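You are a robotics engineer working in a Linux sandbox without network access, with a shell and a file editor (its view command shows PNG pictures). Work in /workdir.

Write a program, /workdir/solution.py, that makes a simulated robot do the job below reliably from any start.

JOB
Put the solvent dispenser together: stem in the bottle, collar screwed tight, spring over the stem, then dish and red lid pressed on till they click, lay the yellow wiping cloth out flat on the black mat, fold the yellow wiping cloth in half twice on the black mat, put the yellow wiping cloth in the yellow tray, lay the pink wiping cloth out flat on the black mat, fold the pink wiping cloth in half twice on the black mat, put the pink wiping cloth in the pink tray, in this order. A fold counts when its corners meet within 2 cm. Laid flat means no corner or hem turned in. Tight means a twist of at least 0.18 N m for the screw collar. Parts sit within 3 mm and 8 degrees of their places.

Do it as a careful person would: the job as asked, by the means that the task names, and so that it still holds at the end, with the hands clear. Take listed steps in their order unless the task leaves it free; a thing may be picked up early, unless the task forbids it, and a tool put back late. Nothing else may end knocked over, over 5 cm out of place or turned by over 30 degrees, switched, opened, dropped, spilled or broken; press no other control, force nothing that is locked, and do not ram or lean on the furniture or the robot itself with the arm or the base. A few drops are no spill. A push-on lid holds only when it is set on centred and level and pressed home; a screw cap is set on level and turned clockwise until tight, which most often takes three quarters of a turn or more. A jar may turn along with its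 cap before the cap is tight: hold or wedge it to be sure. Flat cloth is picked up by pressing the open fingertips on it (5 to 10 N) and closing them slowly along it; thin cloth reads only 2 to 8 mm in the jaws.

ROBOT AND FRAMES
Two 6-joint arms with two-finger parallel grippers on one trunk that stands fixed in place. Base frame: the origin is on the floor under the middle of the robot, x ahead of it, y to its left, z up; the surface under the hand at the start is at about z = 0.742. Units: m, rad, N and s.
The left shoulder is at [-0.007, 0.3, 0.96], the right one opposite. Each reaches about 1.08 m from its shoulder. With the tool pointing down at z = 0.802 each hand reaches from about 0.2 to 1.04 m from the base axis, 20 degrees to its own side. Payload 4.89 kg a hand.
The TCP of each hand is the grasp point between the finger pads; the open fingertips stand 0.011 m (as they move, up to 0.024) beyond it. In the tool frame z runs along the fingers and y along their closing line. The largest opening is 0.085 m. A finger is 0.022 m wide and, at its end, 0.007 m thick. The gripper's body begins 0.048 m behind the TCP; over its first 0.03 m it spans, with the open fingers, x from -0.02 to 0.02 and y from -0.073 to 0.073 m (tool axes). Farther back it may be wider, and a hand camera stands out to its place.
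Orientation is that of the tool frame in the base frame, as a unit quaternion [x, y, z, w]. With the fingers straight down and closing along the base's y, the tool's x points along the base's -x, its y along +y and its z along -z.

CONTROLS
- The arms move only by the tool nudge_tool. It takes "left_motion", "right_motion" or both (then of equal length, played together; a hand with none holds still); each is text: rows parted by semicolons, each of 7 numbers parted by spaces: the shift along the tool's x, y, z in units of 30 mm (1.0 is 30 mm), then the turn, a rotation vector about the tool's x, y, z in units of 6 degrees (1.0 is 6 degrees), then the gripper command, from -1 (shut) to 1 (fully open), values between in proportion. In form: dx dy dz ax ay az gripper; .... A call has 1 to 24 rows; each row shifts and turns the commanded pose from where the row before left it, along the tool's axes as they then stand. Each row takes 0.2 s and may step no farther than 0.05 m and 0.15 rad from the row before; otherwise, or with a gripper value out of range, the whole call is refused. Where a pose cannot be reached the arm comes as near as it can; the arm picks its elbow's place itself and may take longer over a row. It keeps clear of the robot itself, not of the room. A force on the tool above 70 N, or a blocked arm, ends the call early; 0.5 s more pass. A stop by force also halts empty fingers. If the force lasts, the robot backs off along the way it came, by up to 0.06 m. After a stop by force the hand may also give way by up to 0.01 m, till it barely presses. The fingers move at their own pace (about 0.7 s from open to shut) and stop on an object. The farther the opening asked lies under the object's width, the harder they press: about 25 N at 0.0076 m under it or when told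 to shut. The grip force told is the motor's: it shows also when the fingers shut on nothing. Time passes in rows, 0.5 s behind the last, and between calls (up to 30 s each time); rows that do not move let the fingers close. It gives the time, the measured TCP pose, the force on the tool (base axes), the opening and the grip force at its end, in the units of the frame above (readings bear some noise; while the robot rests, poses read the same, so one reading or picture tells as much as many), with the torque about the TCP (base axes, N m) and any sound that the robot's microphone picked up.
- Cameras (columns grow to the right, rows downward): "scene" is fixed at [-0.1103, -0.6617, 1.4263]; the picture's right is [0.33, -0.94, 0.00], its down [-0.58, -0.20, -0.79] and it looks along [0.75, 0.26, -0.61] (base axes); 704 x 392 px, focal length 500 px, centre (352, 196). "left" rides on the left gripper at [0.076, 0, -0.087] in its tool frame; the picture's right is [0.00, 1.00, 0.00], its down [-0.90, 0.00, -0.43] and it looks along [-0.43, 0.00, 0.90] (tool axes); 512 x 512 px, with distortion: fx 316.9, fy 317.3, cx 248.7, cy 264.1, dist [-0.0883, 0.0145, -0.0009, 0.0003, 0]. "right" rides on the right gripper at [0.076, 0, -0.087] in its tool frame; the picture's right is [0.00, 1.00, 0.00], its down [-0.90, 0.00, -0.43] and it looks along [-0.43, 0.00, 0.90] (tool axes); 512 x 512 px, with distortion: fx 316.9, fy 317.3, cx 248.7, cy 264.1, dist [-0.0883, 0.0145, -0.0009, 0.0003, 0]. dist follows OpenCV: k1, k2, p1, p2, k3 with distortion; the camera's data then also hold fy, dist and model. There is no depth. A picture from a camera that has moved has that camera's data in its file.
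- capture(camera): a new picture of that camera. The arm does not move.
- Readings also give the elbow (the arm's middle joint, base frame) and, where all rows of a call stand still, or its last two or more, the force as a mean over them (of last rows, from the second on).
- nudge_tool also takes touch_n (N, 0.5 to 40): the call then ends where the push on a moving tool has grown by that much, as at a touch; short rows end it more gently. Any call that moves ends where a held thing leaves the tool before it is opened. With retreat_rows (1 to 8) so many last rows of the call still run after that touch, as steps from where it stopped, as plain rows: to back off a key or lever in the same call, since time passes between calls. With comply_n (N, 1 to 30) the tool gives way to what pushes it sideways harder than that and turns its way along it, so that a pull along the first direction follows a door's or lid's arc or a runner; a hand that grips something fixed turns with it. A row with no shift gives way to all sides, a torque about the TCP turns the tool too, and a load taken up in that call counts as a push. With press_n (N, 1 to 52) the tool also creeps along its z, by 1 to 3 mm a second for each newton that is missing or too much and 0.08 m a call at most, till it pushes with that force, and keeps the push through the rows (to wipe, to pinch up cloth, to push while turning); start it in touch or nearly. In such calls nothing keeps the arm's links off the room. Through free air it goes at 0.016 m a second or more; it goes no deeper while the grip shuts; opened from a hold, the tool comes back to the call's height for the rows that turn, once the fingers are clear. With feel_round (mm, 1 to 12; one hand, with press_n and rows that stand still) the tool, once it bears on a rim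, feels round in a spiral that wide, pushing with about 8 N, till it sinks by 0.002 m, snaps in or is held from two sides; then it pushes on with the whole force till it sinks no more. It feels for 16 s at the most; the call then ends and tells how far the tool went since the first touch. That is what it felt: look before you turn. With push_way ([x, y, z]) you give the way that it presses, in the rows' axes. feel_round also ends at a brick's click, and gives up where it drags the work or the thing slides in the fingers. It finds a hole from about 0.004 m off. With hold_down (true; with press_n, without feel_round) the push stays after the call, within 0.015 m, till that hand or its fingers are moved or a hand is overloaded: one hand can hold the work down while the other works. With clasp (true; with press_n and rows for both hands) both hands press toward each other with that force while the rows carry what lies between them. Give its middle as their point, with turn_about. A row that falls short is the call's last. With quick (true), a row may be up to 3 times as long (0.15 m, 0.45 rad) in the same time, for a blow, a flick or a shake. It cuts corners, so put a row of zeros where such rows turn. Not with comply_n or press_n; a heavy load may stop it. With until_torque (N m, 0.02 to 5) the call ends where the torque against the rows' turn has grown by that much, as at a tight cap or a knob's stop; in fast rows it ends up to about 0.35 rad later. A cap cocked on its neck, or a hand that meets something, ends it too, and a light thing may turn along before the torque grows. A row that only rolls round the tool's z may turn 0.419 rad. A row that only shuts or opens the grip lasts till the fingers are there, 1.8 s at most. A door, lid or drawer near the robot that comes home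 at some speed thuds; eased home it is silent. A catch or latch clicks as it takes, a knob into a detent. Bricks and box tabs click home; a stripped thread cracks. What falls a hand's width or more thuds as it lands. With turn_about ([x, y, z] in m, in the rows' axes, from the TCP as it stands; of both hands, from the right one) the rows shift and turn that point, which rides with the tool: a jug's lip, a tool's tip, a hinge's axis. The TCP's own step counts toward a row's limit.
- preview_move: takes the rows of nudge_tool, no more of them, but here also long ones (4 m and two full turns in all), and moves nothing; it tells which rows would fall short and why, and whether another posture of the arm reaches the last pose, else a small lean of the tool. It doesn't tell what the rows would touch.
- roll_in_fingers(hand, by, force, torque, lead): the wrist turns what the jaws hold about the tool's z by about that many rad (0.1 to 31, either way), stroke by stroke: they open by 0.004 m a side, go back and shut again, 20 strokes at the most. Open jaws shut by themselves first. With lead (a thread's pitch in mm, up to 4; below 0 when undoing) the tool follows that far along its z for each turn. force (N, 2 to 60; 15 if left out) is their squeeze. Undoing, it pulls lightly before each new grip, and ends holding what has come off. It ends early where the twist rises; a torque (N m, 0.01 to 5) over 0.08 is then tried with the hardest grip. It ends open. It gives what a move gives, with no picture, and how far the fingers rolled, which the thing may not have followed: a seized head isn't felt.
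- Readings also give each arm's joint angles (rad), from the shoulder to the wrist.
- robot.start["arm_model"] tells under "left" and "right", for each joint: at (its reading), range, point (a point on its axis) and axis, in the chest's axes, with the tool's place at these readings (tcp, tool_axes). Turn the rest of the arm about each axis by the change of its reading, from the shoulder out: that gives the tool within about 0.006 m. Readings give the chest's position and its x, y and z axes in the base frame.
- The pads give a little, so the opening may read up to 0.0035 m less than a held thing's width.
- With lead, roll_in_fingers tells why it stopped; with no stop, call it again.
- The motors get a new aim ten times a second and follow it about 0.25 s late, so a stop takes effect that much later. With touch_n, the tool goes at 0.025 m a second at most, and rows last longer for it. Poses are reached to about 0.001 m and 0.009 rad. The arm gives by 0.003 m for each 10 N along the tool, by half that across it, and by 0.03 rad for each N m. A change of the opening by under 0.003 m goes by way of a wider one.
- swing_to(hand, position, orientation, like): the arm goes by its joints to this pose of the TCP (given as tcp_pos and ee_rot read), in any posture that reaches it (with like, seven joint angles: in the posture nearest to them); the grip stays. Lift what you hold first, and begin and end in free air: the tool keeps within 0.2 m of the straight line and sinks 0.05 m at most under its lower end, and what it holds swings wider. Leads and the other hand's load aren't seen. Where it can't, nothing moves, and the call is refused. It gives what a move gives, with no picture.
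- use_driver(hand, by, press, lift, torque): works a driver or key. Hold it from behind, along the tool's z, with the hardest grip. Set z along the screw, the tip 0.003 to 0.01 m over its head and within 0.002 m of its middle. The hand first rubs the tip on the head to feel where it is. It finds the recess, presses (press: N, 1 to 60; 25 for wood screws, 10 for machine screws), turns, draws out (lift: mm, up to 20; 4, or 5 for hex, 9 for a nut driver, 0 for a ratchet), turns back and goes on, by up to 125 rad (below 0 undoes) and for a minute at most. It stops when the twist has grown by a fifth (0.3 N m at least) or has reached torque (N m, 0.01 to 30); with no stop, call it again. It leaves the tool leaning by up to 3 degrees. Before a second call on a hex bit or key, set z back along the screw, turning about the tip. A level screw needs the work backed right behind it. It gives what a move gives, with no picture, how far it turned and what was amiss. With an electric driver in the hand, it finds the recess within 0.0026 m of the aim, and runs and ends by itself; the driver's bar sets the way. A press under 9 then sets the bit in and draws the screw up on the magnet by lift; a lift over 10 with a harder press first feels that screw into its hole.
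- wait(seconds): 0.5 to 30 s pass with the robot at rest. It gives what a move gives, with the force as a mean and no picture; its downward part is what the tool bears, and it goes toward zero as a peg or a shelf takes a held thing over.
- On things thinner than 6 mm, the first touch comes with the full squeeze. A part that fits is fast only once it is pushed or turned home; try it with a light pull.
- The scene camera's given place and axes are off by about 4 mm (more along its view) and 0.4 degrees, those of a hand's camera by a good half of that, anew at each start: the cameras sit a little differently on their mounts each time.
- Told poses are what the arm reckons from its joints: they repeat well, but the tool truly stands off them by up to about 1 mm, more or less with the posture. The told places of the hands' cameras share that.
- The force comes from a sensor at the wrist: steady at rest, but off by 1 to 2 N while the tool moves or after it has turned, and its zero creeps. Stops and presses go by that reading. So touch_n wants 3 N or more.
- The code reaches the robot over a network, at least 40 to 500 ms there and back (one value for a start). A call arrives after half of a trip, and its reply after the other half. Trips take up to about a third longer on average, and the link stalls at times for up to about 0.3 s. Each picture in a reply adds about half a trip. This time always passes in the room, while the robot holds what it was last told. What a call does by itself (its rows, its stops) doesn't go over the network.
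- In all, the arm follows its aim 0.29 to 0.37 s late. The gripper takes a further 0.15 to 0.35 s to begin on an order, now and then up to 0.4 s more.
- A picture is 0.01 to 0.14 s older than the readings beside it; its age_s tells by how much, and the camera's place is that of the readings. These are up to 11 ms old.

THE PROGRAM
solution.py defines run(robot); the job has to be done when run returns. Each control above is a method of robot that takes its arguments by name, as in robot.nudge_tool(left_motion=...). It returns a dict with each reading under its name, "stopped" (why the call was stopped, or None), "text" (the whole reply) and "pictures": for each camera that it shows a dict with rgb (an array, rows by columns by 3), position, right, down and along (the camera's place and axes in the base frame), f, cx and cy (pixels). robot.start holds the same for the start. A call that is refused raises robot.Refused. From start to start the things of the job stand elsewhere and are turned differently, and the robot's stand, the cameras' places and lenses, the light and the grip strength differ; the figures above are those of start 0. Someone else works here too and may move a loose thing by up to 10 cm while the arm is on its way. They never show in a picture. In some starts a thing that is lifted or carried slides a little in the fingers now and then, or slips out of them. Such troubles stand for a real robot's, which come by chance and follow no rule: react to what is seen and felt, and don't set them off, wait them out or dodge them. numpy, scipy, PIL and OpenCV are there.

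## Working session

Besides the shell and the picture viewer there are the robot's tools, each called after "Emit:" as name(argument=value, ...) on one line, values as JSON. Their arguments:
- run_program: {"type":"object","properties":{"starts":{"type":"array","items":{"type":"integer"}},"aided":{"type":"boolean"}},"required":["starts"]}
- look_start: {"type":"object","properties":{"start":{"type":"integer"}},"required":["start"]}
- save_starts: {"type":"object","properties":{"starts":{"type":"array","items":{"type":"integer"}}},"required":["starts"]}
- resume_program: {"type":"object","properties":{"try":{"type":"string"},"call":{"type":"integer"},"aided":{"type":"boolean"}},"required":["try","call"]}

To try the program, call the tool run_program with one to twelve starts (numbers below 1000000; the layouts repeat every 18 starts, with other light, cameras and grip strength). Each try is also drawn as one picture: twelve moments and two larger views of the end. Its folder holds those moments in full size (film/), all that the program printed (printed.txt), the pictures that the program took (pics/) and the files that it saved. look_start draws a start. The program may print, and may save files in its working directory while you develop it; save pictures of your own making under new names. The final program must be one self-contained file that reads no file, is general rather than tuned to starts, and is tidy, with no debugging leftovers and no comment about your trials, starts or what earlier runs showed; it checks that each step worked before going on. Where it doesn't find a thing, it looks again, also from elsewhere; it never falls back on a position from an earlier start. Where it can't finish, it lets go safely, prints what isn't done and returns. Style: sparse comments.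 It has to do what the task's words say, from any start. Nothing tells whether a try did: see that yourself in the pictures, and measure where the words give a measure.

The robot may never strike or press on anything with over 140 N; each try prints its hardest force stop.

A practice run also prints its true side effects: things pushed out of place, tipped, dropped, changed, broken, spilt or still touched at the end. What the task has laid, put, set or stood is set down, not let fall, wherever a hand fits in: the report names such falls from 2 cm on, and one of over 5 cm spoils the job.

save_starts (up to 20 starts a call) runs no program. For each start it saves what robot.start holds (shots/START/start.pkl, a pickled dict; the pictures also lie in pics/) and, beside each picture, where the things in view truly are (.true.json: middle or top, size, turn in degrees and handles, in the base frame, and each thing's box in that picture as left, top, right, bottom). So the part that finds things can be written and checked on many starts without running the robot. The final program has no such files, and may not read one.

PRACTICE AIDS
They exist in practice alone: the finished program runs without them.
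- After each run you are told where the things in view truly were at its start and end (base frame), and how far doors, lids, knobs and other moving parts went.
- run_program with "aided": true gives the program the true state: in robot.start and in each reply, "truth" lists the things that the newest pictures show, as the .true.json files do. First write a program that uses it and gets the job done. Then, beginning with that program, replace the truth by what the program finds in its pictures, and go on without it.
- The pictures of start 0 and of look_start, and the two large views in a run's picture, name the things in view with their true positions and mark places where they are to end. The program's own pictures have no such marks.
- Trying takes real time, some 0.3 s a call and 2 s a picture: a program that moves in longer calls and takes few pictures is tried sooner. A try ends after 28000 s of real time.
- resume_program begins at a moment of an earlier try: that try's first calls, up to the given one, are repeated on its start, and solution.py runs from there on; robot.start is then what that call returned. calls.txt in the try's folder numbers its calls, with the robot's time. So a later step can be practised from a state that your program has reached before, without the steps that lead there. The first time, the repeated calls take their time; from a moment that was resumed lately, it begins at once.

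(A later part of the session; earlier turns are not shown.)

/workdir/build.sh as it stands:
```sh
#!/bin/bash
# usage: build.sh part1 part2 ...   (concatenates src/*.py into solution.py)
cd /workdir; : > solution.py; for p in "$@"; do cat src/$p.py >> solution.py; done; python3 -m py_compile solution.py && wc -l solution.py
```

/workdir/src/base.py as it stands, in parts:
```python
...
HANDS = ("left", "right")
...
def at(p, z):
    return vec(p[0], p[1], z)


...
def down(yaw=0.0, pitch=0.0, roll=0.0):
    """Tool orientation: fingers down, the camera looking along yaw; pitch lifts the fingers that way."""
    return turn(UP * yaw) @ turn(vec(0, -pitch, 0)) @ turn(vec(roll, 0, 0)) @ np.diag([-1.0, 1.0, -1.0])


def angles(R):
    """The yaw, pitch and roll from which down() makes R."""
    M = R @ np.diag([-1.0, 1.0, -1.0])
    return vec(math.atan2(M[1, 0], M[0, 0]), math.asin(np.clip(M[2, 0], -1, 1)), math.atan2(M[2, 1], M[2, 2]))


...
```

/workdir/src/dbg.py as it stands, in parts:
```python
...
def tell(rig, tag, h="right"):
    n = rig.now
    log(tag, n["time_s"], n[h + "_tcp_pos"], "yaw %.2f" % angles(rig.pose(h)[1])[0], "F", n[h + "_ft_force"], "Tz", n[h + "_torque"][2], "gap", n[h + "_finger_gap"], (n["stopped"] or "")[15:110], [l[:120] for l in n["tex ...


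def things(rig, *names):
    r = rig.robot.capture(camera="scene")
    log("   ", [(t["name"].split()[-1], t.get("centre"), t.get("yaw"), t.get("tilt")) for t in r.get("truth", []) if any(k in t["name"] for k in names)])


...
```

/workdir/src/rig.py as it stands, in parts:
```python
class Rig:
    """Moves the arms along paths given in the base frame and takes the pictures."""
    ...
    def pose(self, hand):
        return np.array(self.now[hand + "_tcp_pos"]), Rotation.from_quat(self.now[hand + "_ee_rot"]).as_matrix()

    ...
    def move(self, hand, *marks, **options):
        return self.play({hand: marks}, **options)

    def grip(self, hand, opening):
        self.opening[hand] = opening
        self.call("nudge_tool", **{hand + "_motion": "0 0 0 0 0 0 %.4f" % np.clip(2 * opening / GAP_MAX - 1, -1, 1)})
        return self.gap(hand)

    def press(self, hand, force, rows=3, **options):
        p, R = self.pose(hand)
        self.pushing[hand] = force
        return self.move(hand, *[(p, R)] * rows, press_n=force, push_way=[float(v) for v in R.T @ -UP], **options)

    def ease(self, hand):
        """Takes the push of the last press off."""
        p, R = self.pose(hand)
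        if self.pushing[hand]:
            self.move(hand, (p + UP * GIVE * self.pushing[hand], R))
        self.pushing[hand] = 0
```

Emit:
run_program(starts=[21,22,33,28,23,30], aided=true)

```text
start 21: the program ran to its end; ended at 206 s after 112 calls; force stops 0; side effects: none; picture: runs/012_start21/film.png
truly, at the start (base frame, m): pump stem middle [0.771, -0.502, 0.752], turned 81.0 degrees; bronze spring middle [0.71, -0.506, 0.75], turned 70.0 degrees; screw collar middle [0.655, -0.493, 0.751], turned 49.0 degrees; steel dish middle [0.646, -0.382, 0.751], turned 22.0 degrees; red dust lid middle [0.771, -0.255, 0.748], turned 107.0 degrees; yellow wiping cloth middle [0.489, -0.129, 0.756], its own corners [[0.428, -0.043, 0.741], [0.426, -0.151, 0.741], [0.443, -0.199, 0.743], [0.617, -0.082, 0.741]], 34% lying open; black mat top [0.55, -0.435, 0.742], turned -90.0 degrees; yellow tray top [0.476, -0.723, 0.744], turned -96.0 degrees; pink wiping cloth middle [0.786, -0.132, 0.759], its own corners [[0.776, -0.133, 0.741], [0.78, -0.226, 0.767], [0.746, -0.143, 0.788], [0.847, -0.064, 0.741]], 29% lying open; pink tray top [0.702, -0.721, 0.744], turned -93.0 degrees; brass thumb nut middle [0.495, 0.067, 0.748], turned -90.0 degrees; brass thumb nut middle [0.557, 0.067, 0.748], turned -90.0 degrees; mist hood middle [0.495, 0.128, 0.765], turned -90.0 degrees; mist hood middle [0.557, 0.128, 0.765], turned -90.0 degrees; yellow tray middle [0.476, -0.723, 0.755], turned -96.0 degrees; mist hood middle [0.495, 0.19, 0.765], turned -90.0 degrees
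truly, at the end (base frame, m): pump stem middle [0.793, -0.435, 0.807], turned 83.0 degrees; bronze spring middle [0.792, -0.435, 0.846], turned 73.0 degrees; screw collar middle [0.792, -0.436, 0.829], turned 43.0 degrees; steel dish middle [0.793, -0.435, 0.866], turned 22.0 degrees; red dust lid middle [0.793, -0.435, 0.871], turned -169.0 degrees; yellow wiping cloth middle [0.489, -0.129, 0.756], its own corners [[0.428, -0.043, 0.741], [0.426, -0.151, 0.741], [0.443, -0.199, 0.743], [0.617, -0.082, 0.741]], 34% lying open; black mat top [0.55, -0.435, 0.742], turned -90.0 degrees; yellow tray top [0.476, -0.723, 0.744], turned -96.0 degrees; pink wiping cloth middle [0.786, -0.132, 0.759], its own corners [[0.776, -0.133, 0.741], [0.78, -0.226, 0.767], [0.746, -0.143, 0.788], [0.847, -0.064, 0.741]], 29% lying open; pink tray top [0.702, -0.721, 0.744], turned -93.0 degrees; dispenser bottle middle [0.792, -0.436, 0.786], turned -84.0 degrees; mist hood middle [0.495, 0.19, 0.765], turned -90.0 degrees; mist hood middle [0.495, 0.128, 0.765], turned -90.0 degrees; mist hood middle [0.557, 0.19, 0.765], turned -90.0 degrees; mist hood middle [0.557, 0.128, 0.765], turned -90.0 degrees; pink tray middle [0.702, -0.721, 0.755], turned -93.0 degrees

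start 22: the program crashed; ended at 153 s after 70 calls; force stops 0; side effects: wk bottle tipped; picture: runs/012_start22/film.png
truly, at the start (base frame, m): pump stem middle [0.768, -0.37, 0.754], turned -179.0 degrees; bronze spring middle [0.719, -0.361, 0.75], turned 130.0 degrees; screw collar middle [0.637, -0.442, 0.751], turned -100.0 degrees; steel dish middle [0.887, -0.528, 0.749], turned 13.0 degrees; red dust lid middle [0.823, -0.197, 0.748], turned 14.0 degrees; yellow wiping cloth middle [0.468, -0.192, 0.756], its own corners [[0.394, -0.116, 0.741], [0.417, -0.226, 0.741], [0.43, -0.264, 0.757], [0.573, -0.108, 0.741]], 33% lying open; black mat top [0.55, -0.485, 0.742], turned -90.0 degrees; yellow tray top [0.485, -0.78, 0.744], turned -88.0 degrees; pink wiping cloth middle [0.743, -0.138, 0.76], its own corners [[0.732, -0.13, 0.741], [0.76, -0.225, 0.777], [0.708, -0.154, 0.793], [0.781, -0.042, 0.741]], 27% lying open; pink tray top [0.742, -0.774, 0.744], turned -82.0 degrees; yellow tray middle [0.485, -0.78, 0.755], turned -88.0 degrees; mist hood middle [0.495, 0.078, 0.765], turned -90.0 degrees; brass thumb nut middle [0.495, 0.017, 0.748], turned -90.0 degrees; mist hood middle [0.557, 0.078, 0.765], turned -90.0 degrees; brass thumb nut middle [0.557, 0.017, 0.748], turned -90.0 degrees; mist hood middle [0.495, 0.14, 0.765], turned -90.0 degrees
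truly, at the end (base frame, m): pump stem middle [0.696, -0.489, 0.768], turned 103.0 degrees; bronze spring middle [0.719, -0.361, 0.75], turned 130.0 degrees; screw collar middle [0.673, -0.494, 0.769], turned 103.0 degrees; steel dish middle [0.887, -0.528, 0.749], turned 13.0 degrees; red dust lid middle [0.823, -0.197, 0.748], turned 14.0 degrees; yellow wiping cloth middle [0.468, -0.192, 0.756], its own corners [[0.394, -0.116, 0.741], [0.417, -0.226, 0.741], [0.43, -0.264, 0.757], [0.573, -0.108, 0.741]], 33% lying open; black mat top [0.55, -0.485, 0.742], turned -90.0 degrees; yellow tray top [0.485, -0.78, 0.744], turned -88.0 degrees; pink wiping cloth middle [0.743, -0.138, 0.76], its own corners [[0.732, -0.13, 0.741], [0.76, -0.225, 0.777], [0.708, -0.154, 0.793], [0.781, -0.042, 0.741]], 27% lying open; dispenser bottle middle [0.716, -0.484, 0.769], turned -77.0 degrees; pink tray middle [0.742, -0.774, 0.755], turned -82.0 degrees; mist hood middle [0.495, 0.14, 0.765], turned -90.0 degrees; mist hood middle [0.495, 0.078, 0.765], turned -90.0 degrees; mist hood middle [0.557, 0.14, 0.765], turned -90.0 degrees; mist hood middle [0.557, 0.078, 0.765], turned -90.0 degrees; brass thumb nut middle [0.495, 0.017, 0.748], turned -90.0 degrees
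Traceback (most recent call last):
  File "solution.py", line 903, in run
    Dispenser(rig, find_the_mat(rig)).assemble()
    ~~~~~~~~~~~~~~~~~~~~~~~~~~~~~~~~~~~~~~~~~~^^
  File "solution.py", line 880, in assemble
    self.put_collar(); things(rig, "bottle", "collar")
    ~~~~~~~~~~~~~~~^^
  File "solution.py", line 853, in put_collar
    self.go((axis, down(2.7)), swing=0.4)
    ~~~~~~~^^^^^^^^^^^^^^^^^^^^^^^^^^^^^^
  File "solution.py", line 607, in go
    return self.rig.move("right", *marks, **options)
           ~~~~~~~~~~~~~^^^^^^^^^^^^^^^^^^^^^^^^^^^^
  File "solution.py", line 479, in move
    return self.play({hand: marks}, **options)
           ~~~~~~~~~^^^^^^^^^^^^^^^^^^^^^^^^^^
  File "solution.py", line 473, in play
    self.call("nudge_tool", **{h + "_motion": ";".join(rows[h][i:i + size]) for h in paths}, **options)
    ~~~~~~~~~^^^^^^^^^^^^^^^^^^^^^^^^^^^^^^^^^^^^^^^^^^^^^^^^^^^^^^^^^^^^^^^^^^^^^^^^^^^^^^^^^^^^^^^^^^
  File "solution.py", line 419, in call
    self.now = getattr(self.robot, name)(**args)
               ~~~~~~~~~~~~~~~~~~~~~~~~~^^^^^^^^
Refused: row 1 steps farther than a row can; nothing moved

start 33: the program ran to its end; ended at 183 s after 115 calls; force stops 0; side effects: wk bottle tipped; wk lid is still touched; picture: runs/012_start33/film.png
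truly, at the start (base frame, m): pump stem middle [0.95, -0.528, 0.751], turned 20.0 degrees; bronze spring middle [0.947, -0.264, 0.748], turned 61.0 degrees; screw collar middle [0.701, -0.339, 0.751], turned -132.0 degrees; steel dish middle [0.968, -0.388, 0.749], turned 108.0 degrees; red dust lid middle [0.938, -0.144, 0.748], turned 168.0 degrees; yellow wiping cloth middle [0.583, -0.073, 0.759], its own corners [[0.542, 0.02, 0.743], [0.521, -0.088, 0.741], [0.52, -0.124, 0.744], [0.708, -0.033, 0.741]], 31% lying open; black mat top [0.65, -0.385, 0.742], turned -90.0 degrees; yellow tray top [0.585, -0.675, 0.744], turned -90.0 degrees; pink wiping cloth middle [0.84, -0.13, 0.76], its own corners [[0.828, -0.137, 0.741], [0.889, -0.222, 0.754], [0.812, -0.146, 0.797], [0.873, -0.043, 0.741]], 26% lying open; pink tray top [0.8, -0.675, 0.744], turned -90.0 degrees; brass thumb nut middle [0.595, 0.117, 0.748], turned -90.0 degrees; brass thumb nut middle [0.657, 0.117, 0.748], turned -90.0 degrees; mist hood middle [0.595, 0.178, 0.765], turned -90.0 degrees; mist hood middle [0.657, 0.178, 0.765], turned -90.0 degrees; yellow tray middle [0.585, -0.675, 0.755], turned -90.0 degrees; mist hood middle [0.595, 0.24, 0.765], turned -90.0 degrees
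truly, at the end (base frame, m): pump stem middle [1.054, -0.325, 0.769], turned -9.0 degrees; bronze spring middle [1.058, -0.285, 0.766], turned -5.0 degrees; screw collar middle [1.056, -0.303, 0.768], turned -4.0 degrees; steel dish middle [1.059, -0.267, 0.766], turned 173.0 degrees; red dust lid middle [0.921, -0.285, 0.918], turned 168.0 degrees; yellow wiping cloth middle [0.583, -0.073, 0.759], its own corners [[0.542, 0.02, 0.743], [0.521, -0.088, 0.741], [0.52, -0.124, 0.744], [0.708, -0.033, 0.741]], 31% lying open; black mat top [0.65, -0.385, 0.742], turned -90.0 degrees; yellow tray top [0.585, -0.675, 0.744], turned -90.0 degrees; pink wiping cloth middle [0.84, -0.13, 0.76], its own corners [[0.828, -0.137, 0.741], [0.889, -0.222, 0.754], [0.812, -0.146, 0.796], [0.873, -0.043, 0.741]], 26% lying open; dispenser bottle middle [1.052, -0.347, 0.768], turned 176.0 degrees; mist hood middle [0.595, 0.24, 0.765], turned -90.0 degrees; mist hood middle [0.595, 0.178, 0.765], turned -90.0 degrees; brass thumb nut middle [0.595, 0.117, 0.748], turned -90.0 degrees; mist hood middle [0.657, 0.24, 0.765], turned -90.0 degrees; mist hood middle [0.657, 0.178, 0.765], turned -90.0 degrees; brass thumb nut middle [0.657, 0.117, 0.748], turned -90.0 degrees

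start 28: the program ran to its end; ended at 216 s after 111 calls; force stops 0; side effects: wk bottle tipped; wk lid is still touched; picture: runs/012_start28/film.png
truly, at the start (base frame, m): pump stem middle [0.966, -0.236, 0.751], turned -5.0 degrees; bronze spring middle [0.997, -0.45, 0.748], turned -9.0 degrees; screw collar middle [0.945, -0.2, 0.749], turned 54.0 degrees; steel dish middle [0.884, -0.457, 0.749], turned -89.0 degrees; red dust lid middle [0.709, -0.404, 0.75], turned 123.0 degrees; yellow wiping cloth middle [0.512, -0.038, 0.755], its own corners [[0.474, 0.043, 0.746], [0.449, -0.056, 0.741], [0.458, -0.102, 0.746], [0.631, -0.005, 0.741]], 32% lying open; black mat top [0.6, -0.335, 0.742], turned -90.0 degrees; yellow tray top [0.535, -0.625, 0.744], turned -90.0 degrees; pink wiping cloth middle [0.814, 0.007, 0.757], its own corners [[0.823, -0.005, 0.741], [0.804, -0.101, 0.759], [0.785, 0.021, 0.788], [0.859, 0.104, 0.741]], 30% lying open; pink tray top [0.765, -0.632, 0.744], turned -90.0 degrees; yellow tray middle [0.535, -0.625, 0.755], turned -90.0 degrees; pink tray middle [0.765, -0.632, 0.755], turned -90.0 degrees; brass thumb nut middle [0.545, 0.167, 0.748], turned -90.0 degrees; brass thumb nut middle [0.607, 0.167, 0.748], turned -90.0 degrees; mist hood middle [0.545, 0.228, 0.765], turned -90.0 degrees; mist hood middle [0.607, 0.228, 0.765], turned -90.0 degrees
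truly, at the end (base frame, m): pump stem middle [0.742, -0.325, 0.77], turned -87.0 degrees; bronze spring middle [0.703, -0.334, 0.767], turned 106.0 degrees; screw collar middle [0.72, -0.33, 0.769], turned 103.0 degrees; steel dish middle [0.685, -0.338, 0.767], turned -83.0 degrees; red dust lid middle [0.804, -0.318, 0.919], turned 129.0 degrees; yellow wiping cloth middle [0.512, -0.038, 0.755], its own corners [[0.474, 0.043, 0.746], [0.449, -0.056, 0.741], [0.458, -0.102, 0.746], [0.631, -0.005, 0.741]], 32% lying open; black mat top [0.6, -0.335, 0.742], turned -90.0 degrees; yellow tray top [0.535, -0.625, 0.744], turned -90.0 degrees; pink wiping cloth middle [0.814, 0.007, 0.757], its own corners [[0.823, -0.005, 0.741], [0.804, -0.101, 0.759], [0.785, 0.021, 0.788], [0.859, 0.104, 0.741]], 30% lying open; pink tray top [0.765, -0.632, 0.744], turned -90.0 degrees; dispenser bottle middle [0.764, -0.32, 0.769], turned 103.0 degrees; mist hood middle [0.545, 0.228, 0.765], turned -90.0 degrees; mist hood middle [0.545, 0.29, 0.765], turned -90.0 degrees; brass thumb nut middle [0.545, 0.167, 0.748], turned -90.0 degrees; pink tray middle [0.765, -0.632, 0.755], turned -90.0 degrees; mist hood middle [0.607, 0.228, 0.765], turned -90.0 degrees

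start 23: the program ran to its end; ended at 222 s after 107 calls; force stops 0; side effects: wk bottle tipped; wk lid is still touched; picture: runs/012_start23/film.png
truly, at the start (base frame, m): pump stem middle [0.905, -0.317, 0.751], turned 11.0 degrees; bronze spring middle [1.008, -0.358, 0.748], turned -126.0 degrees; screw collar middle [0.597, -0.391, 0.751], turned 171.0 degrees; steel dish middle [0.951, -0.497, 0.749], turned -122.0 degrees; red dust lid middle [0.87, -0.131, 0.748], turned 137.0 degrees; yellow wiping cloth middle [0.563, -0.063, 0.756], its own corners [[0.515, 0.022, 0.746], [0.502, -0.079, 0.741], [0.51, -0.123, 0.749], [0.693, -0.013, 0.741]], 34% lying open; black mat top [0.6, -0.335, 0.742], turned -90.0 degrees; yellow tray top [0.525, -0.622, 0.744], turned -96.0 degrees; pink wiping cloth middle [0.842, -0.015, 0.757], its own corners [[0.829, -0.017, 0.741], [0.853, -0.114, 0.756], [0.887, -0.075, 0.749], [0.899, 0.071, 0.741]], 35% lying open; pink tray top [0.754, -0.616, 0.744], turned -91.0 degrees; yellow tray middle [0.525, -0.622, 0.755], turned -96.0 degrees; brass thumb nut middle [0.545, 0.167, 0.748], turned -90.0 degrees; brass thumb nut middle [0.607, 0.167, 0.748], turned -90.0 degrees; mist hood middle [0.545, 0.228, 0.765], turned -90.0 degrees; mist hood middle [0.607, 0.228, 0.765], turned -90.0 degrees; red link plug middle [0.67, 0.23, 0.752], turned -90.0 degrees
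truly, at the end (base frame, m): pump stem middle [0.958, -0.251, 0.766], turned 172.0 degrees; bronze spring middle [0.962, -0.204, 0.765], turned -4.0 degrees; screw collar middle [0.96, -0.225, 0.767], turned -3.0 degrees; steel dish middle [0.932, -0.174, 0.754], turned -58.0 degrees; red dust lid middle [0.988, -0.279, 0.919], turned 167.0 degrees; yellow wiping cloth middle [0.563, -0.063, 0.756], its own corners [[0.515, 0.022, 0.746], [0.502, -0.079, 0.741], [0.51, -0.123, 0.749], [0.693, -0.013, 0.741]], 34% lying open; black mat top [0.6, -0.335, 0.742], turned -90.0 degrees; yellow tray top [0.525, -0.622, 0.744], turned -96.0 degrees; pink wiping cloth middle [0.842, -0.015, 0.757], its own corners [[0.829, -0.017, 0.741], [0.853, -0.114, 0.756], [0.887, -0.075, 0.749], [0.899, 0.071, 0.741]], 35% lying open; dispenser bottle middle [0.957, -0.273, 0.767], turned -5.0 degrees; mist hood middle [0.545, 0.228, 0.765], turned -90.0 degrees; mist hood middle [0.545, 0.29, 0.765], turned -90.0 degrees; brass thumb nut middle [0.545, 0.167, 0.748], turned -90.0 degrees; mist hood middle [0.607, 0.228, 0.765], turned -90.0 degrees; mist hood middle [0.607, 0.29, 0.765], turned -90.0 degrees; brass thumb nut middle [0.607, 0.167, 0.748], turned -90.0 degrees

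start 30: the program ran to its end; ended at 171 s after 100 calls; force stops 0; side effects: wk bottle tipped; wk lid is still touched; picture: runs/012_start30/film.png
truly, at the start (base frame, m): pump stem middle [0.806, -0.478, 0.751], turned 121.0 degrees; bronze spring middle [0.92, -0.534, 0.748], turned 40.0 degrees; screw collar middle [0.628, -0.343, 0.751], turned -56.0 degrees; steel dish middle [0.612, -0.486, 0.751], turned -76.0 degrees; red dust lid middle [0.712, -0.364, 0.75], turned -106.0 degrees; yellow wiping cloth middle [0.459, -0.08, 0.754], its own corners [[0.452, 0.01, 0.741], [0.397, -0.068, 0.741], [0.378, -0.126, 0.741], [0.603, -0.094, 0.741]], 37% lying open; black mat top [0.55, -0.385, 0.742], turned -90.0 degrees; yellow tray top [0.484, -0.671, 0.744], turned -86.0 degrees; pink wiping cloth middle [0.749, -0.081, 0.758], its own corners [[0.754, -0.092, 0.741], [0.725, -0.173, 0.778], [0.752, -0.132, 0.781], [0.82, -0.001, 0.741]], 29% lying open; pink tray top [0.753, -0.684, 0.744], turned -84.0 degrees; brass thumb nut middle [0.557, 0.117, 0.748], turned -90.0 degrees; brass thumb nut middle [0.495, 0.117, 0.748], turned -90.0 degrees; yellow tray middle [0.484, -0.671, 0.755], turned -86.0 degrees; mist hood middle [0.557, 0.178, 0.765], turned -90.0 degrees; blue battery cell middle [0.7, 0.114, 0.753], turned -90.0 degrees; mist hood middle [0.495, 0.178, 0.765], turned -90.0 degrees
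truly, at the end (base frame, m): pump stem middle [0.708, -0.434, 0.768], turned 97.0 degrees; bronze spring middle [0.639, -0.442, 0.75], turned -156.0 degrees; screw collar middle [0.682, -0.438, 0.769], turned 98.0 degrees; steel dish middle [0.604, -0.437, 0.751], turned -113.0 degrees; red dust lid middle [0.769, -0.429, 0.92], turned -105.0 degrees; yellow wiping cloth middle [0.459, -0.08, 0.754], its own corners [[0.452, 0.01, 0.741], [0.397, -0.068, 0.741], [0.378, -0.126, 0.741], [0.603, -0.094, 0.741]], 37% lying open; black mat top [0.55, -0.385, 0.742], turned -90.0 degrees; yellow tray top [0.484, -0.671, 0.744], turned -86.0 degrees; pink wiping cloth middle [0.749, -0.081, 0.758], its own corners [[0.754, -0.092, 0.741], [0.725, -0.173, 0.778], [0.752, -0.132, 0.781], [0.82, -0.001, 0.741]], 29% lying open; pink tray top [0.753, -0.684, 0.744], turned -84.0 degrees; dispenser bottle middle [0.729, -0.431, 0.769], turned -82.0 degrees; mist hood middle [0.495, 0.24, 0.765], turned -90.0 degrees; pink tray middle [0.753, -0.684, 0.755], turned -84.0 degrees; mist hood middle [0.495, 0.178, 0.765], turned -90.0 degrees; mist hood middle [0.557, 0.24, 0.765], turned -90.0 degrees; mist hood middle [0.557, 0.178, 0.765], turned -90.0 degrees
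```

```bash
cd /workdir && sed -i 's/(n\["stopped"\] or "")\[15:110\]/("STOP" + n["stopped"].split(":")[1][:28] if n["stopped"] and ":" in n["stopped"] else n["stopped"] or "")/' src/dbg.py; for n in 21 22 30 28; do echo == $n; sed -e 's/[0-9]* (right hand): the force on the tool.*$/TOUCH/' runs/012_start$n/log.txt | cut -c1-170 | grep -v -E "^(seat|picked)" | head -34; done; grep -h calib runs/012*/log.txt
```

```text
== 21
calib [0.7905, -0.4346, 0.0007, 0.0009, 0.0021] [0.0, 0.0, 0.0, -0.0, -0.0, 0.0, -0.0, 0.0]
aim [] [0.7903, -0.4352, 0.832] 0.6871
stem in 41.1 [0.7763, -0.4352, 0.8639] yaw -0.01 F [0.3, -0.4, 0.2] Tz 0.08 gap 0.0117 TOUCH
aim ['stem'] [0.7913, -0.4351, 0.832] 0.7023
sink 0.0213 60.7 [0.7914, -0.4355, 0.8718] yaw 0.00 F [0.2, 0.4, -0.8] Tz -0.02 gap 0.0385 TOUCH
feel 0.0113 62.2 [0.7914, -0.4356, 0.8618] yaw 0.00 F [0.1, 0.2, 0.0] Tz 0.0 gap 0.0385  
feel 0.0003 80.6 [0.7907, -0.4365, 0.8508] yaw 0.03 F [0.7, 0.0, 7.9] Tz -0.02 gap 0.0377  ['the right tool went since the first touch: [-0.001, -0.0009, -0.0004]']
press 89.5 [0.7907, -0.436, 0.8469] yaw 2.70 F [-3.6, -5.2, 20.4] Tz -0.14 gap 0.038  
turn 95.5 [0.791, -0.4355, 0.8438] yaw -2.70 F [-3.7, 2.3, 21.4] Tz 0.16 gap 0.038  
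press 105.2 [0.7911, -0.4353, 0.8462] yaw 2.70 F [-3.9, -2.3, 21.5] Tz -0.15 gap 0.0387  
turn 112.4 [0.7918, -0.4356, 0.8432] yaw -2.70 F [-3.7, 2.5, 20.9] Tz 0.14 gap 0.0387  
press 122.1 [0.791, -0.435, 0.8462] yaw 2.70 F [-1.7, -0.9, 19.5] Tz -0.14 gap 0.0387  
turn 124.7 [0.7933, -0.4356, 0.844] yaw 0.83 F [1.7, -1.6, -0.6] Tz -0.07 gap 0.0387 10 (right hand): the torque grew by the amount asked; the commanded pose is now the m
    [('collar', [0.792, -0.436, 0.829], 43.0, 0), ('bottle', [0.792, -0.436, 0.786], -85.0, 0)]
aim ['collar'] [0.7925, -0.437, 0.832] 0.9676
sink -0.0028 144.9 [0.7923, -0.4366, 0.8646] yaw -0.00 F [-0.3, 0.1, -0.3] Tz 0.0 gap 0.0179  
aim ['spring'] [0.7922, -0.4363, 0.832] 0.9761
sink -0.0020 162.4 [0.792, -0.4361, 0.8829] yaw 0.00 F [0.5, -0.2, 1.7] Tz 0.01 gap 0.0416  ['heard: snap']
touch 168.8 [0.7926, -0.436, 0.9003] yaw -0.00 F [-0.1, -0.2, 1.0] Tz 0.0 gap 0.0 TOUCH
push -0.0014 170.6 [0.793, -0.436, 0.9001] yaw -0.00 F [-2.5, 0.0, 15.3] Tz -0.01 gap 0.0  
push -0.0015 172.5 [0.7928, -0.4362, 0.9] yaw -0.00 F [-2.0, 1.7, 28.4] Tz -0.01 gap 0.0  
push -0.0015 174.3 [0.7931, -0.4362, 0.9] yaw -0.00 F [-4.1, 1.6, 40.0] Tz 0.0 gap 0.0  
    [('dish', [0.793, -0.435, 0.866], 22.0, 0), ('bottle', [0.792, -0.436, 0.786], -85.0, 0)]
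aim ['dish'] [0.793, -0.4352, 0.832] 0.6339
sink -0.0017 194.7 [0.793, -0.4357, 0.8876] yaw -0.00 F [-0.7, -0.3, 0.3] Tz 0.0 gap 0.046 TOUCH
touch 200.9 [0.7931, -0.4357, 0.9052] yaw -0.00 F [0.0, 0.1, 1.8] Tz 0.02 gap 0.0 TOUCH
push -0.0021 202.7 [0.7927, -0.4354, 0.9036] yaw -0.00 F [-0.2, -0.3, 13.6] Tz 0.02 gap 0.0  ['heard: snap']
aim ['lid'] [0.7934, -0.4355, 0.832] 0.9568
== 22
calib [0.7898, -0.4851, -0.0002, -0.0006, 0.002] [0.0, -0.0002, -0.0002, 0.0002, 0.0, 0.0, 0.0001, -0.0]
aim [] [0.7892, -0.4851, 0.832] 0.6523
stem in 44.1 [0.7752, -0.4849, 0.8753] yaw 0.00 F [0.0, -0.4, -0.2] Tz 0.05 gap 0.012 TOUCH
missed collar 56.6 [0.6364, -0.4428, 0.7668] yaw 0.00 F [-0.6, 0.2, 0.1] Tz 0.02 gap 0.0  
aim ['stem'] [0.7882, -0.4859, 0.832] 0.6306
sink 0.0216 80.0 [0.7882, -0.4862, 0.8724] yaw 0.00 F [-0.3, 0.0, -0.6] Tz -0.01 gap 0.038 TOUCH
feel 0.0118 81.7 [0.7885, -0.4859, 0.8626] yaw 0.00 F [-0.3, 0.0, -0.4] Tz 0.0 gap 0.038  
feel 0.0001 99.9 [0.7868, -0.4858, 0.8509] yaw -0.01 F [0.0, -3.2, 6.7] Tz -0.04 gap 0.0376  ['the right tool went since the first touch: [-0.0013, 0.0003, 0.0002]']
press 109.2 [0.7872, -0.4861, 0.8462] yaw 2.70 F [-6.1, 1.9, 19.1] Tz -0.05 gap 0.0384  
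turn 114.7 [0.7886, -0.4845, 0.8427] yaw -2.70 F [-0.5, -3.8, 21.4] Tz 0.04 gap 0.038  
press 126.1 [0.7877, -0.4856, 0.8434] yaw 2.70 F [-3.6, 6.5, 20.5] Tz -0.03 gap 0.0388  
turn 131.6 [0.7885, -0.4857, 0.8403] yaw -2.69 F [2.1, -2.8, 19.4] Tz 0.05 gap 0.0388  
press 142.9 [0.7871, -0.4868, 0.8297] yaw 2.70 F [-1.0, 4.0, 1.9] Tz -0.04 gap 0.0  
turn 148.5 [0.7887, -0.4849, 0.7698] yaw -2.70 F [5.0, -0.1, 14.5] Tz -0.05 gap 0.0  
== 30
calib [0.7894, -0.3848, -0.0021, 0.0011, 0.0077] [0.0, -0.0001, -0.0001, 0.0, 0.0001, -0.0, -0.0, 0.0]
aim [] [0.7898, -0.3851, 0.832] 0.6865
stem in 45.8 [0.7749, -0.3851, 0.8617] yaw 0.00 F [-0.1, 0.0, 0.7] Tz 0.03 gap 0.012 TOUCH
aim ['stem'] [0.7903, -0.3848, 0.832] 0.8194
sink 0.0211 65.7 [0.7911, -0.3848, 0.8716] yaw 0.00 F [0.2, -0.5, -0.7] Tz -0.02 gap 0.0387 TOUCH
feel 0.0106 67.2 [0.7909, -0.3847, 0.8611] yaw 0.00 F [-0.2, 0.0, -0.1] Tz 0.02 gap 0.0387  
feel -0.0021 85.2 [0.7897, -0.3847, 0.8484] yaw -0.00 F [1.7, -2.0, 7.4] Tz 0.0 gap 0.038  ['the right tool went since the first touch: [-0.001, 0.0002, -0.0021]']
press 93.3 [0.7899, -0.3845, 0.8438] yaw 2.70 F [-3.2, -2.2, 13.7] Tz 0.01 gap 0.0385  
turn 96.8 [0.7909, -0.3843, 0.8382] yaw -0.05 F [0.5, -0.8, 0.4] Tz -0.01 gap 0.0375 12 (right hand): the torque grew by the amount asked; the commanded pose is now the m
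    [('collar', [0.792, -0.384, 0.834], 162.0, 0), ('bottle', [0.792, -0.384, 0.786], -106.0, 0)]
aim ['collar'] [0.7918, -0.3853, 0.832] 0.9833
sink 0.0011 116.4 [0.7923, -0.3848, 0.8693] yaw 0.00 F [0.3, 0.3, 1.0] Tz 0.0 gap 0.018 TOUCH
aim ['spring'] [0.792, -0.3848, 0.832] 0.9838
sink 0.0026 136.7 [0.7927, -0.3841, 0.8877] yaw 0.00 F [-0.1, 0.4, -0.6] Tz 0.0 gap 0.0413 TOUCH
feel 0.0008 138.1 [0.7929, -0.3839, 0.8859] yaw -0.00 F [-1.2, 0.8, 9.5] Tz 0.02 gap 0.0413  
touch 146.3 [0.7922, -0.3841, 0.9021] yaw 0.00 F [0.3, -0.7, 1.6] Tz 0.01 gap 0.0 TOUCH
push 0.0004 148.2 [0.7924, -0.3842, 0.9019] yaw 0.00 F [-1.3, 0.1, 14.2] Tz 0.0 gap 0.0  
push 0.0002 150.1 [0.7929, -0.3844, 0.9017] yaw 0.00 F [-2.6, -0.2, 28.8] Tz -0.01 gap 0.0  
push -0.0000 151.9 [0.793, -0.3843, 0.9015] yaw 0.00 F [-2.8, 0.1, 40.4] Tz -0.02 gap 0.0  
    [('dish', [0.793, -0.385, 0.869], -76.0, 0), ('bottle', [0.792, -0.385, 0.786], -105.0, 0)]
aim ['dish'] [0.7958, -0.3837, 0.832] 0.0
aim ['dish'] [0.731, -0.4301, 0.832] 0.404
aim ['dish'] [0.7261, -0.4323, 0.832] 0.3702
aim ['dish'] [0.7266, -0.4325, 0.832] 0.3652
TROUBLE the bottle was not found again
== 28
calib [0.8406, -0.3343, -0.0013, -0.0002, 0.0047] [0.0001, -0.0001, -0.0002, -0.0, 0.0001, 0.0001, -0.0, 0.0]
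aim [] [0.8402, -0.3346, 0.832] 0.706
stem in 48.7 [0.8263, -0.3351, 0.8631] yaw -0.01 F [1.2, 0.9, 0.3] Tz -0.12 gap 0.012 TOUCH
aim ['stem'] [0.8416, -0.3351, 0.832] 0.7829
sink 0.0220 72.6 [0.8417, -0.3361, 0.8734] yaw -0.00 F [-0.4, -0.1, 0.1] Tz 0.0 gap 0.0388 TOUCH
feel 0.0156 74.2 [0.8414, -0.3357, 0.867] yaw -0.00 F [-0.3, 0.1, 0.1] Tz -0.01 gap 0.0388  
feel -0.0005 92.3 [0.8418, -0.3353, 0.8509] yaw 0.00 F [-2.5, 1.4, 7.5] Tz 0.03 gap 0.0388  ['the right tool went since the first touch: [-0.0002, 0.0002, -0.0057]']
press 101.5 [0.8422, -0.3356, 0.8472] yaw 2.70 F [-2.6, -2.1, 20.9] Tz 0.25 gap 0.0384  
turn 106.9 [0.8432, -0.3346, 0.8429] yaw -2.70 F [-4.9, 2.6, 21.5] Tz -0.19 gap 0.0376  
press 117.6 [0.8411, -0.3351, 0.842] yaw 2.71 F [-1.5, 0.4, 20.2] Tz 0.2 gap 0.0388  
turn 123.0 [0.842, -0.3362, 0.8388] yaw -2.69 F [-3.5, 2.3, 21.0] Tz 0.19 gap 0.0384  
press 133.0 [0.8403, -0.3348, 0.8341] yaw 2.69 F [-0.8, -3.3, 11.7] Tz 0.23 gap 0.0548  
turn 135.0 [0.8428, -0.3341, 0.8336] yaw 2.01 F [0.7, -3.0, 6.0] Tz 0.18 gap 0.0544 4 (right hand): the torque grew by the amount asked; the commanded pose is now the mea
    [('collar', [0.845, -0.34, 0.83], 34.0, 0), ('bottle', [0.845, -0.34, 0.786], 100.0, 0)]
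aim ['collar'] [0.8457, -0.3401, 0.832] 0.9866
sink -0.0033 159.0 [0.8441, -0.3395, 0.8651] yaw 0.00 F [0.2, -0.1, 0.0] Tz 0.0 gap 0.018  
aim ['spring'] [0.8461, -0.3397, 0.832] 0.9771
sink 0.0031 177.1 [0.8466, -0.3398, 0.8881] yaw -0.00 F [0.6, -0.6, -0.5] Tz 0.0 gap 0.0416 TOUCH
feel -0.0023 178.7 [0.8472, -0.3399, 0.8827] yaw -0.00 F [-0.7, -0.9, 9.7] Tz 0.01 gap 0.0416  ['heard: snap']
touch 187.0 [0.8461, -0.3396, 0.8992] yaw -0.00 F [-0.7, -0.2, 0.5] Tz 0.02 gap 0.0 TOUCH
push -0.0025 188.9 [0.8466, -0.3395, 0.899] yaw -0.00 F [-2.6, -0.1, 14.4] Tz 0.01 gap 0.0  
push -0.0026 190.9 [0.8465, -0.3394, 0.8989] yaw -0.00 F [-2.7, -0.3, 26.8] Tz 0.01 gap 0.0  
push -0.0025 192.8 [0.8471, -0.3395, 0.899] yaw -0.00 F [-4.1, -0.4, 41.1] Tz 0.02 gap 0.0  
    [('dish', [0.846, -0.34, 0.866], -89.0, 0), ('bottle', [0.846, -0.34, 0.786], 100.0, 0)]
aim ['dish'] [0.8537, -0.3369, 0.832] 0.0472
aim ['dish'] [0.7678, -0.3193, 0.832] 0.3655
aim ['dish'] [0.7622, -0.3193, 0.832] 0.3317
aim ['dish'] [0.7621, -0.3195, 0.832] 0.3476
TROUBLE the bottle was not found again
calib [0.7905, -0.4346, 0.0007, 0.0009, 0.0021] [0.0, 0.0, 0.0, -0.0, -0.0, 0.0, -0.0, 0.0]
calib [0.7898, -0.4851, -0.0002, -0.0006, 0.002] [0.0, -0.0002, -0.0002, 0.0002, 0.0, 0.0, 0.0001, -0.0]
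calib [0.8399, -0.334, 0.0015, -0.0028, -0.0006] [-0.0, -0.0001, -0.0001, 0.0002, 0.0001, -0.0, 0.0, -0.0]
calib [0.8406, -0.3343, -0.0013, -0.0002, 0.0047] [0.0001, -0.0001, -0.0002, -0.0, 0.0001, 0.0001, -0.0, 0.0]
calib [0.7894, -0.3848, -0.0021, 0.0011, 0.0077] [0.0, -0.0001, -0.0001, 0.0, 0.0001, -0.0, -0.0, 0.0]
calib [0.8896, -0.3835, 0.0013, -0.0015, 0.0037] [0.0, -0.0003, -0.0004, 0.0003, -0.0, 0.0001, 0.0003, -0.0001]
```

```bash
cd /workdir
cat >> src/dbg.py <<'E'


def _traced(self, name, **args):
    self.now = n = getattr(self.robot, name)(**args)
    with open("trace.txt", "a") as f:
        for h in HANDS:
            if h + "_motion" in args or args.get("hand") == h:
                opts = {k: v for k, v in args.items() if "motion" not in k and k not in ("hand", "push_way")}
                print(n["time_s"], h[0], "n%d" % (args.get(h + "_motion", "").count(";") + 1), n[h + "_tcp_pos"], np.round(angles(self.pose(h)[1]), 2).tolist(), "F", n[h + "_ft_force"], "Tz", n[h + "_torque"][2], "gap", n[h + "_finger_gap"], n[h + "_grip_force"], opts or "",
                      (n["stopped"] or "").split(":")[-1][:45], [l[:80] for l in n["text"].split("\n") if not l.startswith(("left_", "right_", "right joints", "left joints", "time", "chest", "stopped"))] or "", file=f)
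    return n
Rig.call = _traced
E
grep -n "" runs/012_start22/calls.txt | sed -n '48,56p'; cat > src/x5.py <<'E'

def run(robot):
    rig = Rig(robot)
    rig.opening["right"] = 0; rig.pushing["right"] = 8
    rig.ease("right")
    axis = at(rig.pose("right")[0], 0.8495)
    for stroke in range(3):
        rig.grip("right", 0.054)
        rig.move("right", (axis, down(2.7)), swing=0.4)
        rig.grip("right", 0)
        rig.press("right", 18); things(rig, "bottle", "collar")
        for k in range(3):
            p, R = rig.pose("right")
            rig.move("right", (p, down(0.9 - 1.8 * k)), swing=0.25, press_n=18); things(rig, "bottle", "collar")
        rig.ease("right")
E
./build.sh base see rig dbg disp x5
```

```text
48:48 81.7 s nudge_tool
49:49 99.9 s nudge_tool
50:50 101.2 s nudge_tool
51:51 103.4 s nudge_tool
52:52 105.9 s nudge_tool
53:53 107.6 s nudge_tool
54:54 109.2 s nudge_tool
55:55 114.7 s nudge_tool
56:56 116.0 s nudge_tool
925 solution.py
```

Emit:
resume_program(try="012_start22", call=49, aided=true)

```text
start 22: the program ran to its end; ended at 164 s after 37 calls; force stops 0; side effects: wk collar is still touched; picture: runs/013_start22/film.png
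truly, at the start (base frame, m): pump stem middle [0.768, -0.37, 0.754], turned -179.0 degrees; bronze spring middle [0.719, -0.361, 0.75], turned 130.0 degrees; screw collar middle [0.637, -0.442, 0.751], turned -100.0 degrees; steel dish middle [0.887, -0.528, 0.749], turned 13.0 degrees; red dust lid middle [0.823, -0.197, 0.748], turned 14.0 degrees; yellow wiping cloth middle [0.468, -0.192, 0.756], its own corners [[0.394, -0.116, 0.741], [0.417, -0.226, 0.741], [0.43, -0.264, 0.757], [0.573, -0.108, 0.741]], 33% lying open; black mat top [0.55, -0.485, 0.742], turned -90.0 degrees; yellow tray top [0.485, -0.78, 0.744], turned -88.0 degrees; pink wiping cloth middle [0.743, -0.138, 0.76], its own corners [[0.732, -0.13, 0.741], [0.76, -0.225, 0.777], [0.708, -0.154, 0.793], [0.781, -0.042, 0.741]], 27% lying open; pink tray top [0.742, -0.774, 0.744], turned -82.0 degrees; yellow tray middle [0.485, -0.78, 0.755], turned -88.0 degrees; mist hood middle [0.495, 0.078, 0.765], turned -90.0 degrees; brass thumb nut middle [0.495, 0.017, 0.748], turned -90.0 degrees; mist hood middle [0.557, 0.078, 0.765], turned -90.0 degrees; brass thumb nut middle [0.557, 0.017, 0.748], turned -90.0 degrees; mist hood middle [0.495, 0.14, 0.765], turned -90.0 degrees
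truly, at the end (base frame, m): pump stem middle [0.789, -0.484, 0.807], turned -111.0 degrees; bronze spring middle [0.719, -0.361, 0.75], turned 130.0 degrees; screw collar middle [0.789, -0.484, 0.829], turned 46.0 degrees; steel dish middle [0.887, -0.528, 0.749], turned 13.0 degrees; red dust lid middle [0.823, -0.197, 0.748], turned 14.0 degrees; yellow wiping cloth middle [0.468, -0.192, 0.756], its own corners [[0.394, -0.116, 0.741], [0.417, -0.226, 0.741], [0.43, -0.264, 0.757], [0.573, -0.108, 0.741]], 33% lying open; black mat top [0.55, -0.485, 0.742], turned -90.0 degrees; yellow tray top [0.485, -0.78, 0.744], turned -88.0 degrees; pink wiping cloth middle [0.743, -0.138, 0.76], its own corners [[0.732, -0.13, 0.741], [0.76, -0.225, 0.777], [0.708, -0.154, 0.793], [0.781, -0.042, 0.741]], 27% lying open; pink tray top [0.742, -0.774, 0.744], turned -82.0 degrees; dispenser bottle middle [0.789, -0.484, 0.786], turned 73.0 degrees; pink tray middle [0.742, -0.774, 0.755], turned -82.0 degrees; mist hood middle [0.495, 0.14, 0.765], turned -90.0 degrees; mist hood middle [0.495, 0.078, 0.765], turned -90.0 degrees; mist hood middle [0.557, 0.14, 0.765], turned -90.0 degrees; mist hood middle [0.557, 0.078, 0.765], turned -90.0 degrees
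```

```bash
cd /workdir && cut -c1-200 runs/013_start22/trace.txt; cut -c1-200 runs/013_start22/log.txt
```

```text
101.2 r n1 [0.7866, -0.4857, 0.851] [0.0, 0.01, -0.0] F [1.2, -1.4, 2.9] Tz -0.05 gap 0.0376 36.9   
103.4 r n1 [0.7865, -0.4855, 0.8511] [0.0, 0.01, -0.0] F [-0.1, -0.2, -0.5] Tz -0.01 gap 0.054 0.1   
105.9 r n7 [0.7858, -0.4845, 0.8478] [2.7, 0.01, 0.01] F [-1.5, 4.3, 1.8] Tz -0.02 gap 0.054 0.1   
108.3 r n1 [0.7858, -0.4847, 0.8479] [2.7, 0.01, 0.0] F [-2.0, 4.6, 4.9] Tz -0.01 gap 0.0384 36.6   
109.9 r n3 [0.7858, -0.4854, 0.8475] [2.7, 0.0, 0.01] F [-5.3, 1.8, 17.8] Tz -0.02 gap 0.0384 37.0 {'press_n': 18}  
113.1 r n8 [0.7865, -0.4851, 0.8461] [0.9, 0.0, -0.0] F [-2.6, 0.3, 15.8] Tz 0.03 gap 0.0384 37.1 {'press_n': 18}  
116.2 r n8 [0.7869, -0.4856, 0.8454] [-0.9, 0.0, 0.0] F [-1.3, -3.4, 15.5] Tz 0.04 gap 0.0384 37.4 {'press_n': 18}  
119.3 r n8 [0.7868, -0.4852, 0.8445] [-2.7, 0.0, 0.0] F [-0.6, -6.2, 17.4] Tz 0.04 gap 0.0384 36.4 {'press_n': 18}  
121.1 r n1 [0.7868, -0.4851, 0.8446] [-2.7, 0.0, 0.0] F [2.3, -6.6, 5.3] Tz 0.02 gap 0.0384 36.9   
123.3 r n1 [0.7867, -0.4851, 0.8447] [-2.7, -0.0, 0.0] F [1.8, -4.2, -3.6] Tz 0.03 gap 0.0543 0.1   
127.1 r n14 [0.786, -0.4839, 0.8437] [2.7, 0.01, 0.0] F [-2.2, 4.5, 1.9] Tz -0.03 gap 0.0543 0.1   
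129.4 r n1 [0.786, -0.4841, 0.8439] [2.7, 0.01, 0.0] F [-2.5, 4.4, 2.5] Tz -0.02 gap 0.0388 36.4   
131.1 r n3 [0.7863, -0.4842, 0.8437] [2.7, 0.01, 0.0] F [-5.7, 4.9, 18.6] Tz -0.03 gap 0.0388 36.6 {'press_n': 18}  
134.3 r n8 [0.7877, -0.4839, 0.843] [0.9, 0.01, -0.01] F [1.0, 2.8, 13.8] Tz 0.0 gap 0.0388 36.6 {'press_n': 18}  
137.5 r n8 [0.7881, -0.4855, 0.8423] [-0.9, 0.01, -0.0] F [1.1, -4.6, 16.3] Tz 0.02 gap 0.0388 36.8 {'press_n': 18}  
141.0 r n8 [0.7866, -0.485, 0.8413] [-2.7, -0.0, -0.0] F [-2.1, -5.3, 17.3] Tz 0.06 gap 0.0388 37.2 {'press_n': 18}  
142.8 r n1 [0.7868, -0.4851, 0.8414] [-2.7, -0.0, -0.0] F [1.7, -5.6, 4.7] Tz -0.02 gap 0.0388 36.8   
144.9 r n1 [0.7868, -0.485, 0.8415] [-2.7, -0.0, -0.0] F [2.0, -4.7, -4.0] Tz 0.01 gap 0.054 0.1   
148.7 r n14 [0.7859, -0.485, 0.8443] [2.7, 0.0, 0.0] F [-1.0, 4.7, 2.6] Tz -0.02 gap 0.054 0.1   
151.1 r n1 [0.7858, -0.485, 0.8441] [2.7, 0.01, 0.0] F [-1.4, 4.6, 1.7] Tz -0.03 gap 0.0388 36.6   
152.8 r n3 [0.7864, -0.4846, 0.8436] [2.7, 0.0, 0.0] F [-4.0, 6.7, 16.7] Tz -0.02 gap 0.0384 36.2 {'press_n': 18}  
155.9 r n8 [0.7884, -0.4842, 0.8424] [0.9, 0.01, -0.0] F [2.5, 2.5, 15.0] Tz 0.04 gap 0.0384 36.1 {'press_n': 18}  
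159.1 r n8 [0.7872, -0.485, 0.8424] [-0.89, 0.0, 0.0] F [1.7, -2.7, 16.6] Tz 0.26 gap 0.0384 36.4 {'press_n': 18}  
162.4 r n8 [0.7874, -0.485, 0.8423] [-2.7, 0.0, 0.0] F [2.1, -5.1, 17.7] Tz 0.36 gap 0.0384 36.8 {'press_n': 18}  
164.1 r n1 [0.7872, -0.485, 0.8424] [-2.71, 0.0, 0.0] F [4.6, -4.4, 5.5] Tz -0.01 gap 0.0384 36.3   
    [('collar', [0.786, -0.485, 0.835], -105.0, 1), ('bottle', [0.786, -0.486, 0.786], -87.0, 0)]
    [('collar', [0.786, -0.485, 0.834], 152.0, 0), ('bottle', [0.786, -0.485, 0.786], -87.0, 0)]
    [('collar', [0.787, -0.485, 0.833], 49.0, 0), ('bottle', [0.787, -0.485, 0.786], -88.0, 0)]
    [('collar', [0.787, -0.485, 0.832], -54.0, 0), ('bottle', [0.787, -0.485, 0.786], -88.0, 0)]
    [('collar', [0.787, -0.485, 0.832], -54.0, 0), ('bottle', [0.787, -0.485, 0.786], -88.0, 0)]
    [('collar', [0.787, -0.485, 0.831], -157.0, 0), ('bottle', [0.787, -0.485, 0.786], -89.0, 0)]
    [('collar', [0.787, -0.484, 0.831], 100.0, 0), ('bottle', [0.787, -0.485, 0.786], -89.0, 0)]
    [('collar', [0.788, -0.484, 0.83], -3.0, 0), ('bottle', [0.788, -0.484, 0.786], -89.0, 0)]
    [('collar', [0.788, -0.485, 0.83], -4.0, 0), ('bottle', [0.788, -0.485, 0.786], -90.0, 0)]
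    [('collar', [0.788, -0.485, 0.829], -107.0, 0), ('bottle', [0.788, -0.485, 0.786], -91.0, 0)]
    [('collar', [0.787, -0.484, 0.829], 150.0, 0), ('bottle', [0.787, -0.484, 0.786], 177.0, 0)]
    [('collar', [0.789, -0.484, 0.829], 46.0, 0), ('bottle', [0.789, -0.484, 0.786], 74.0, 0)]
```

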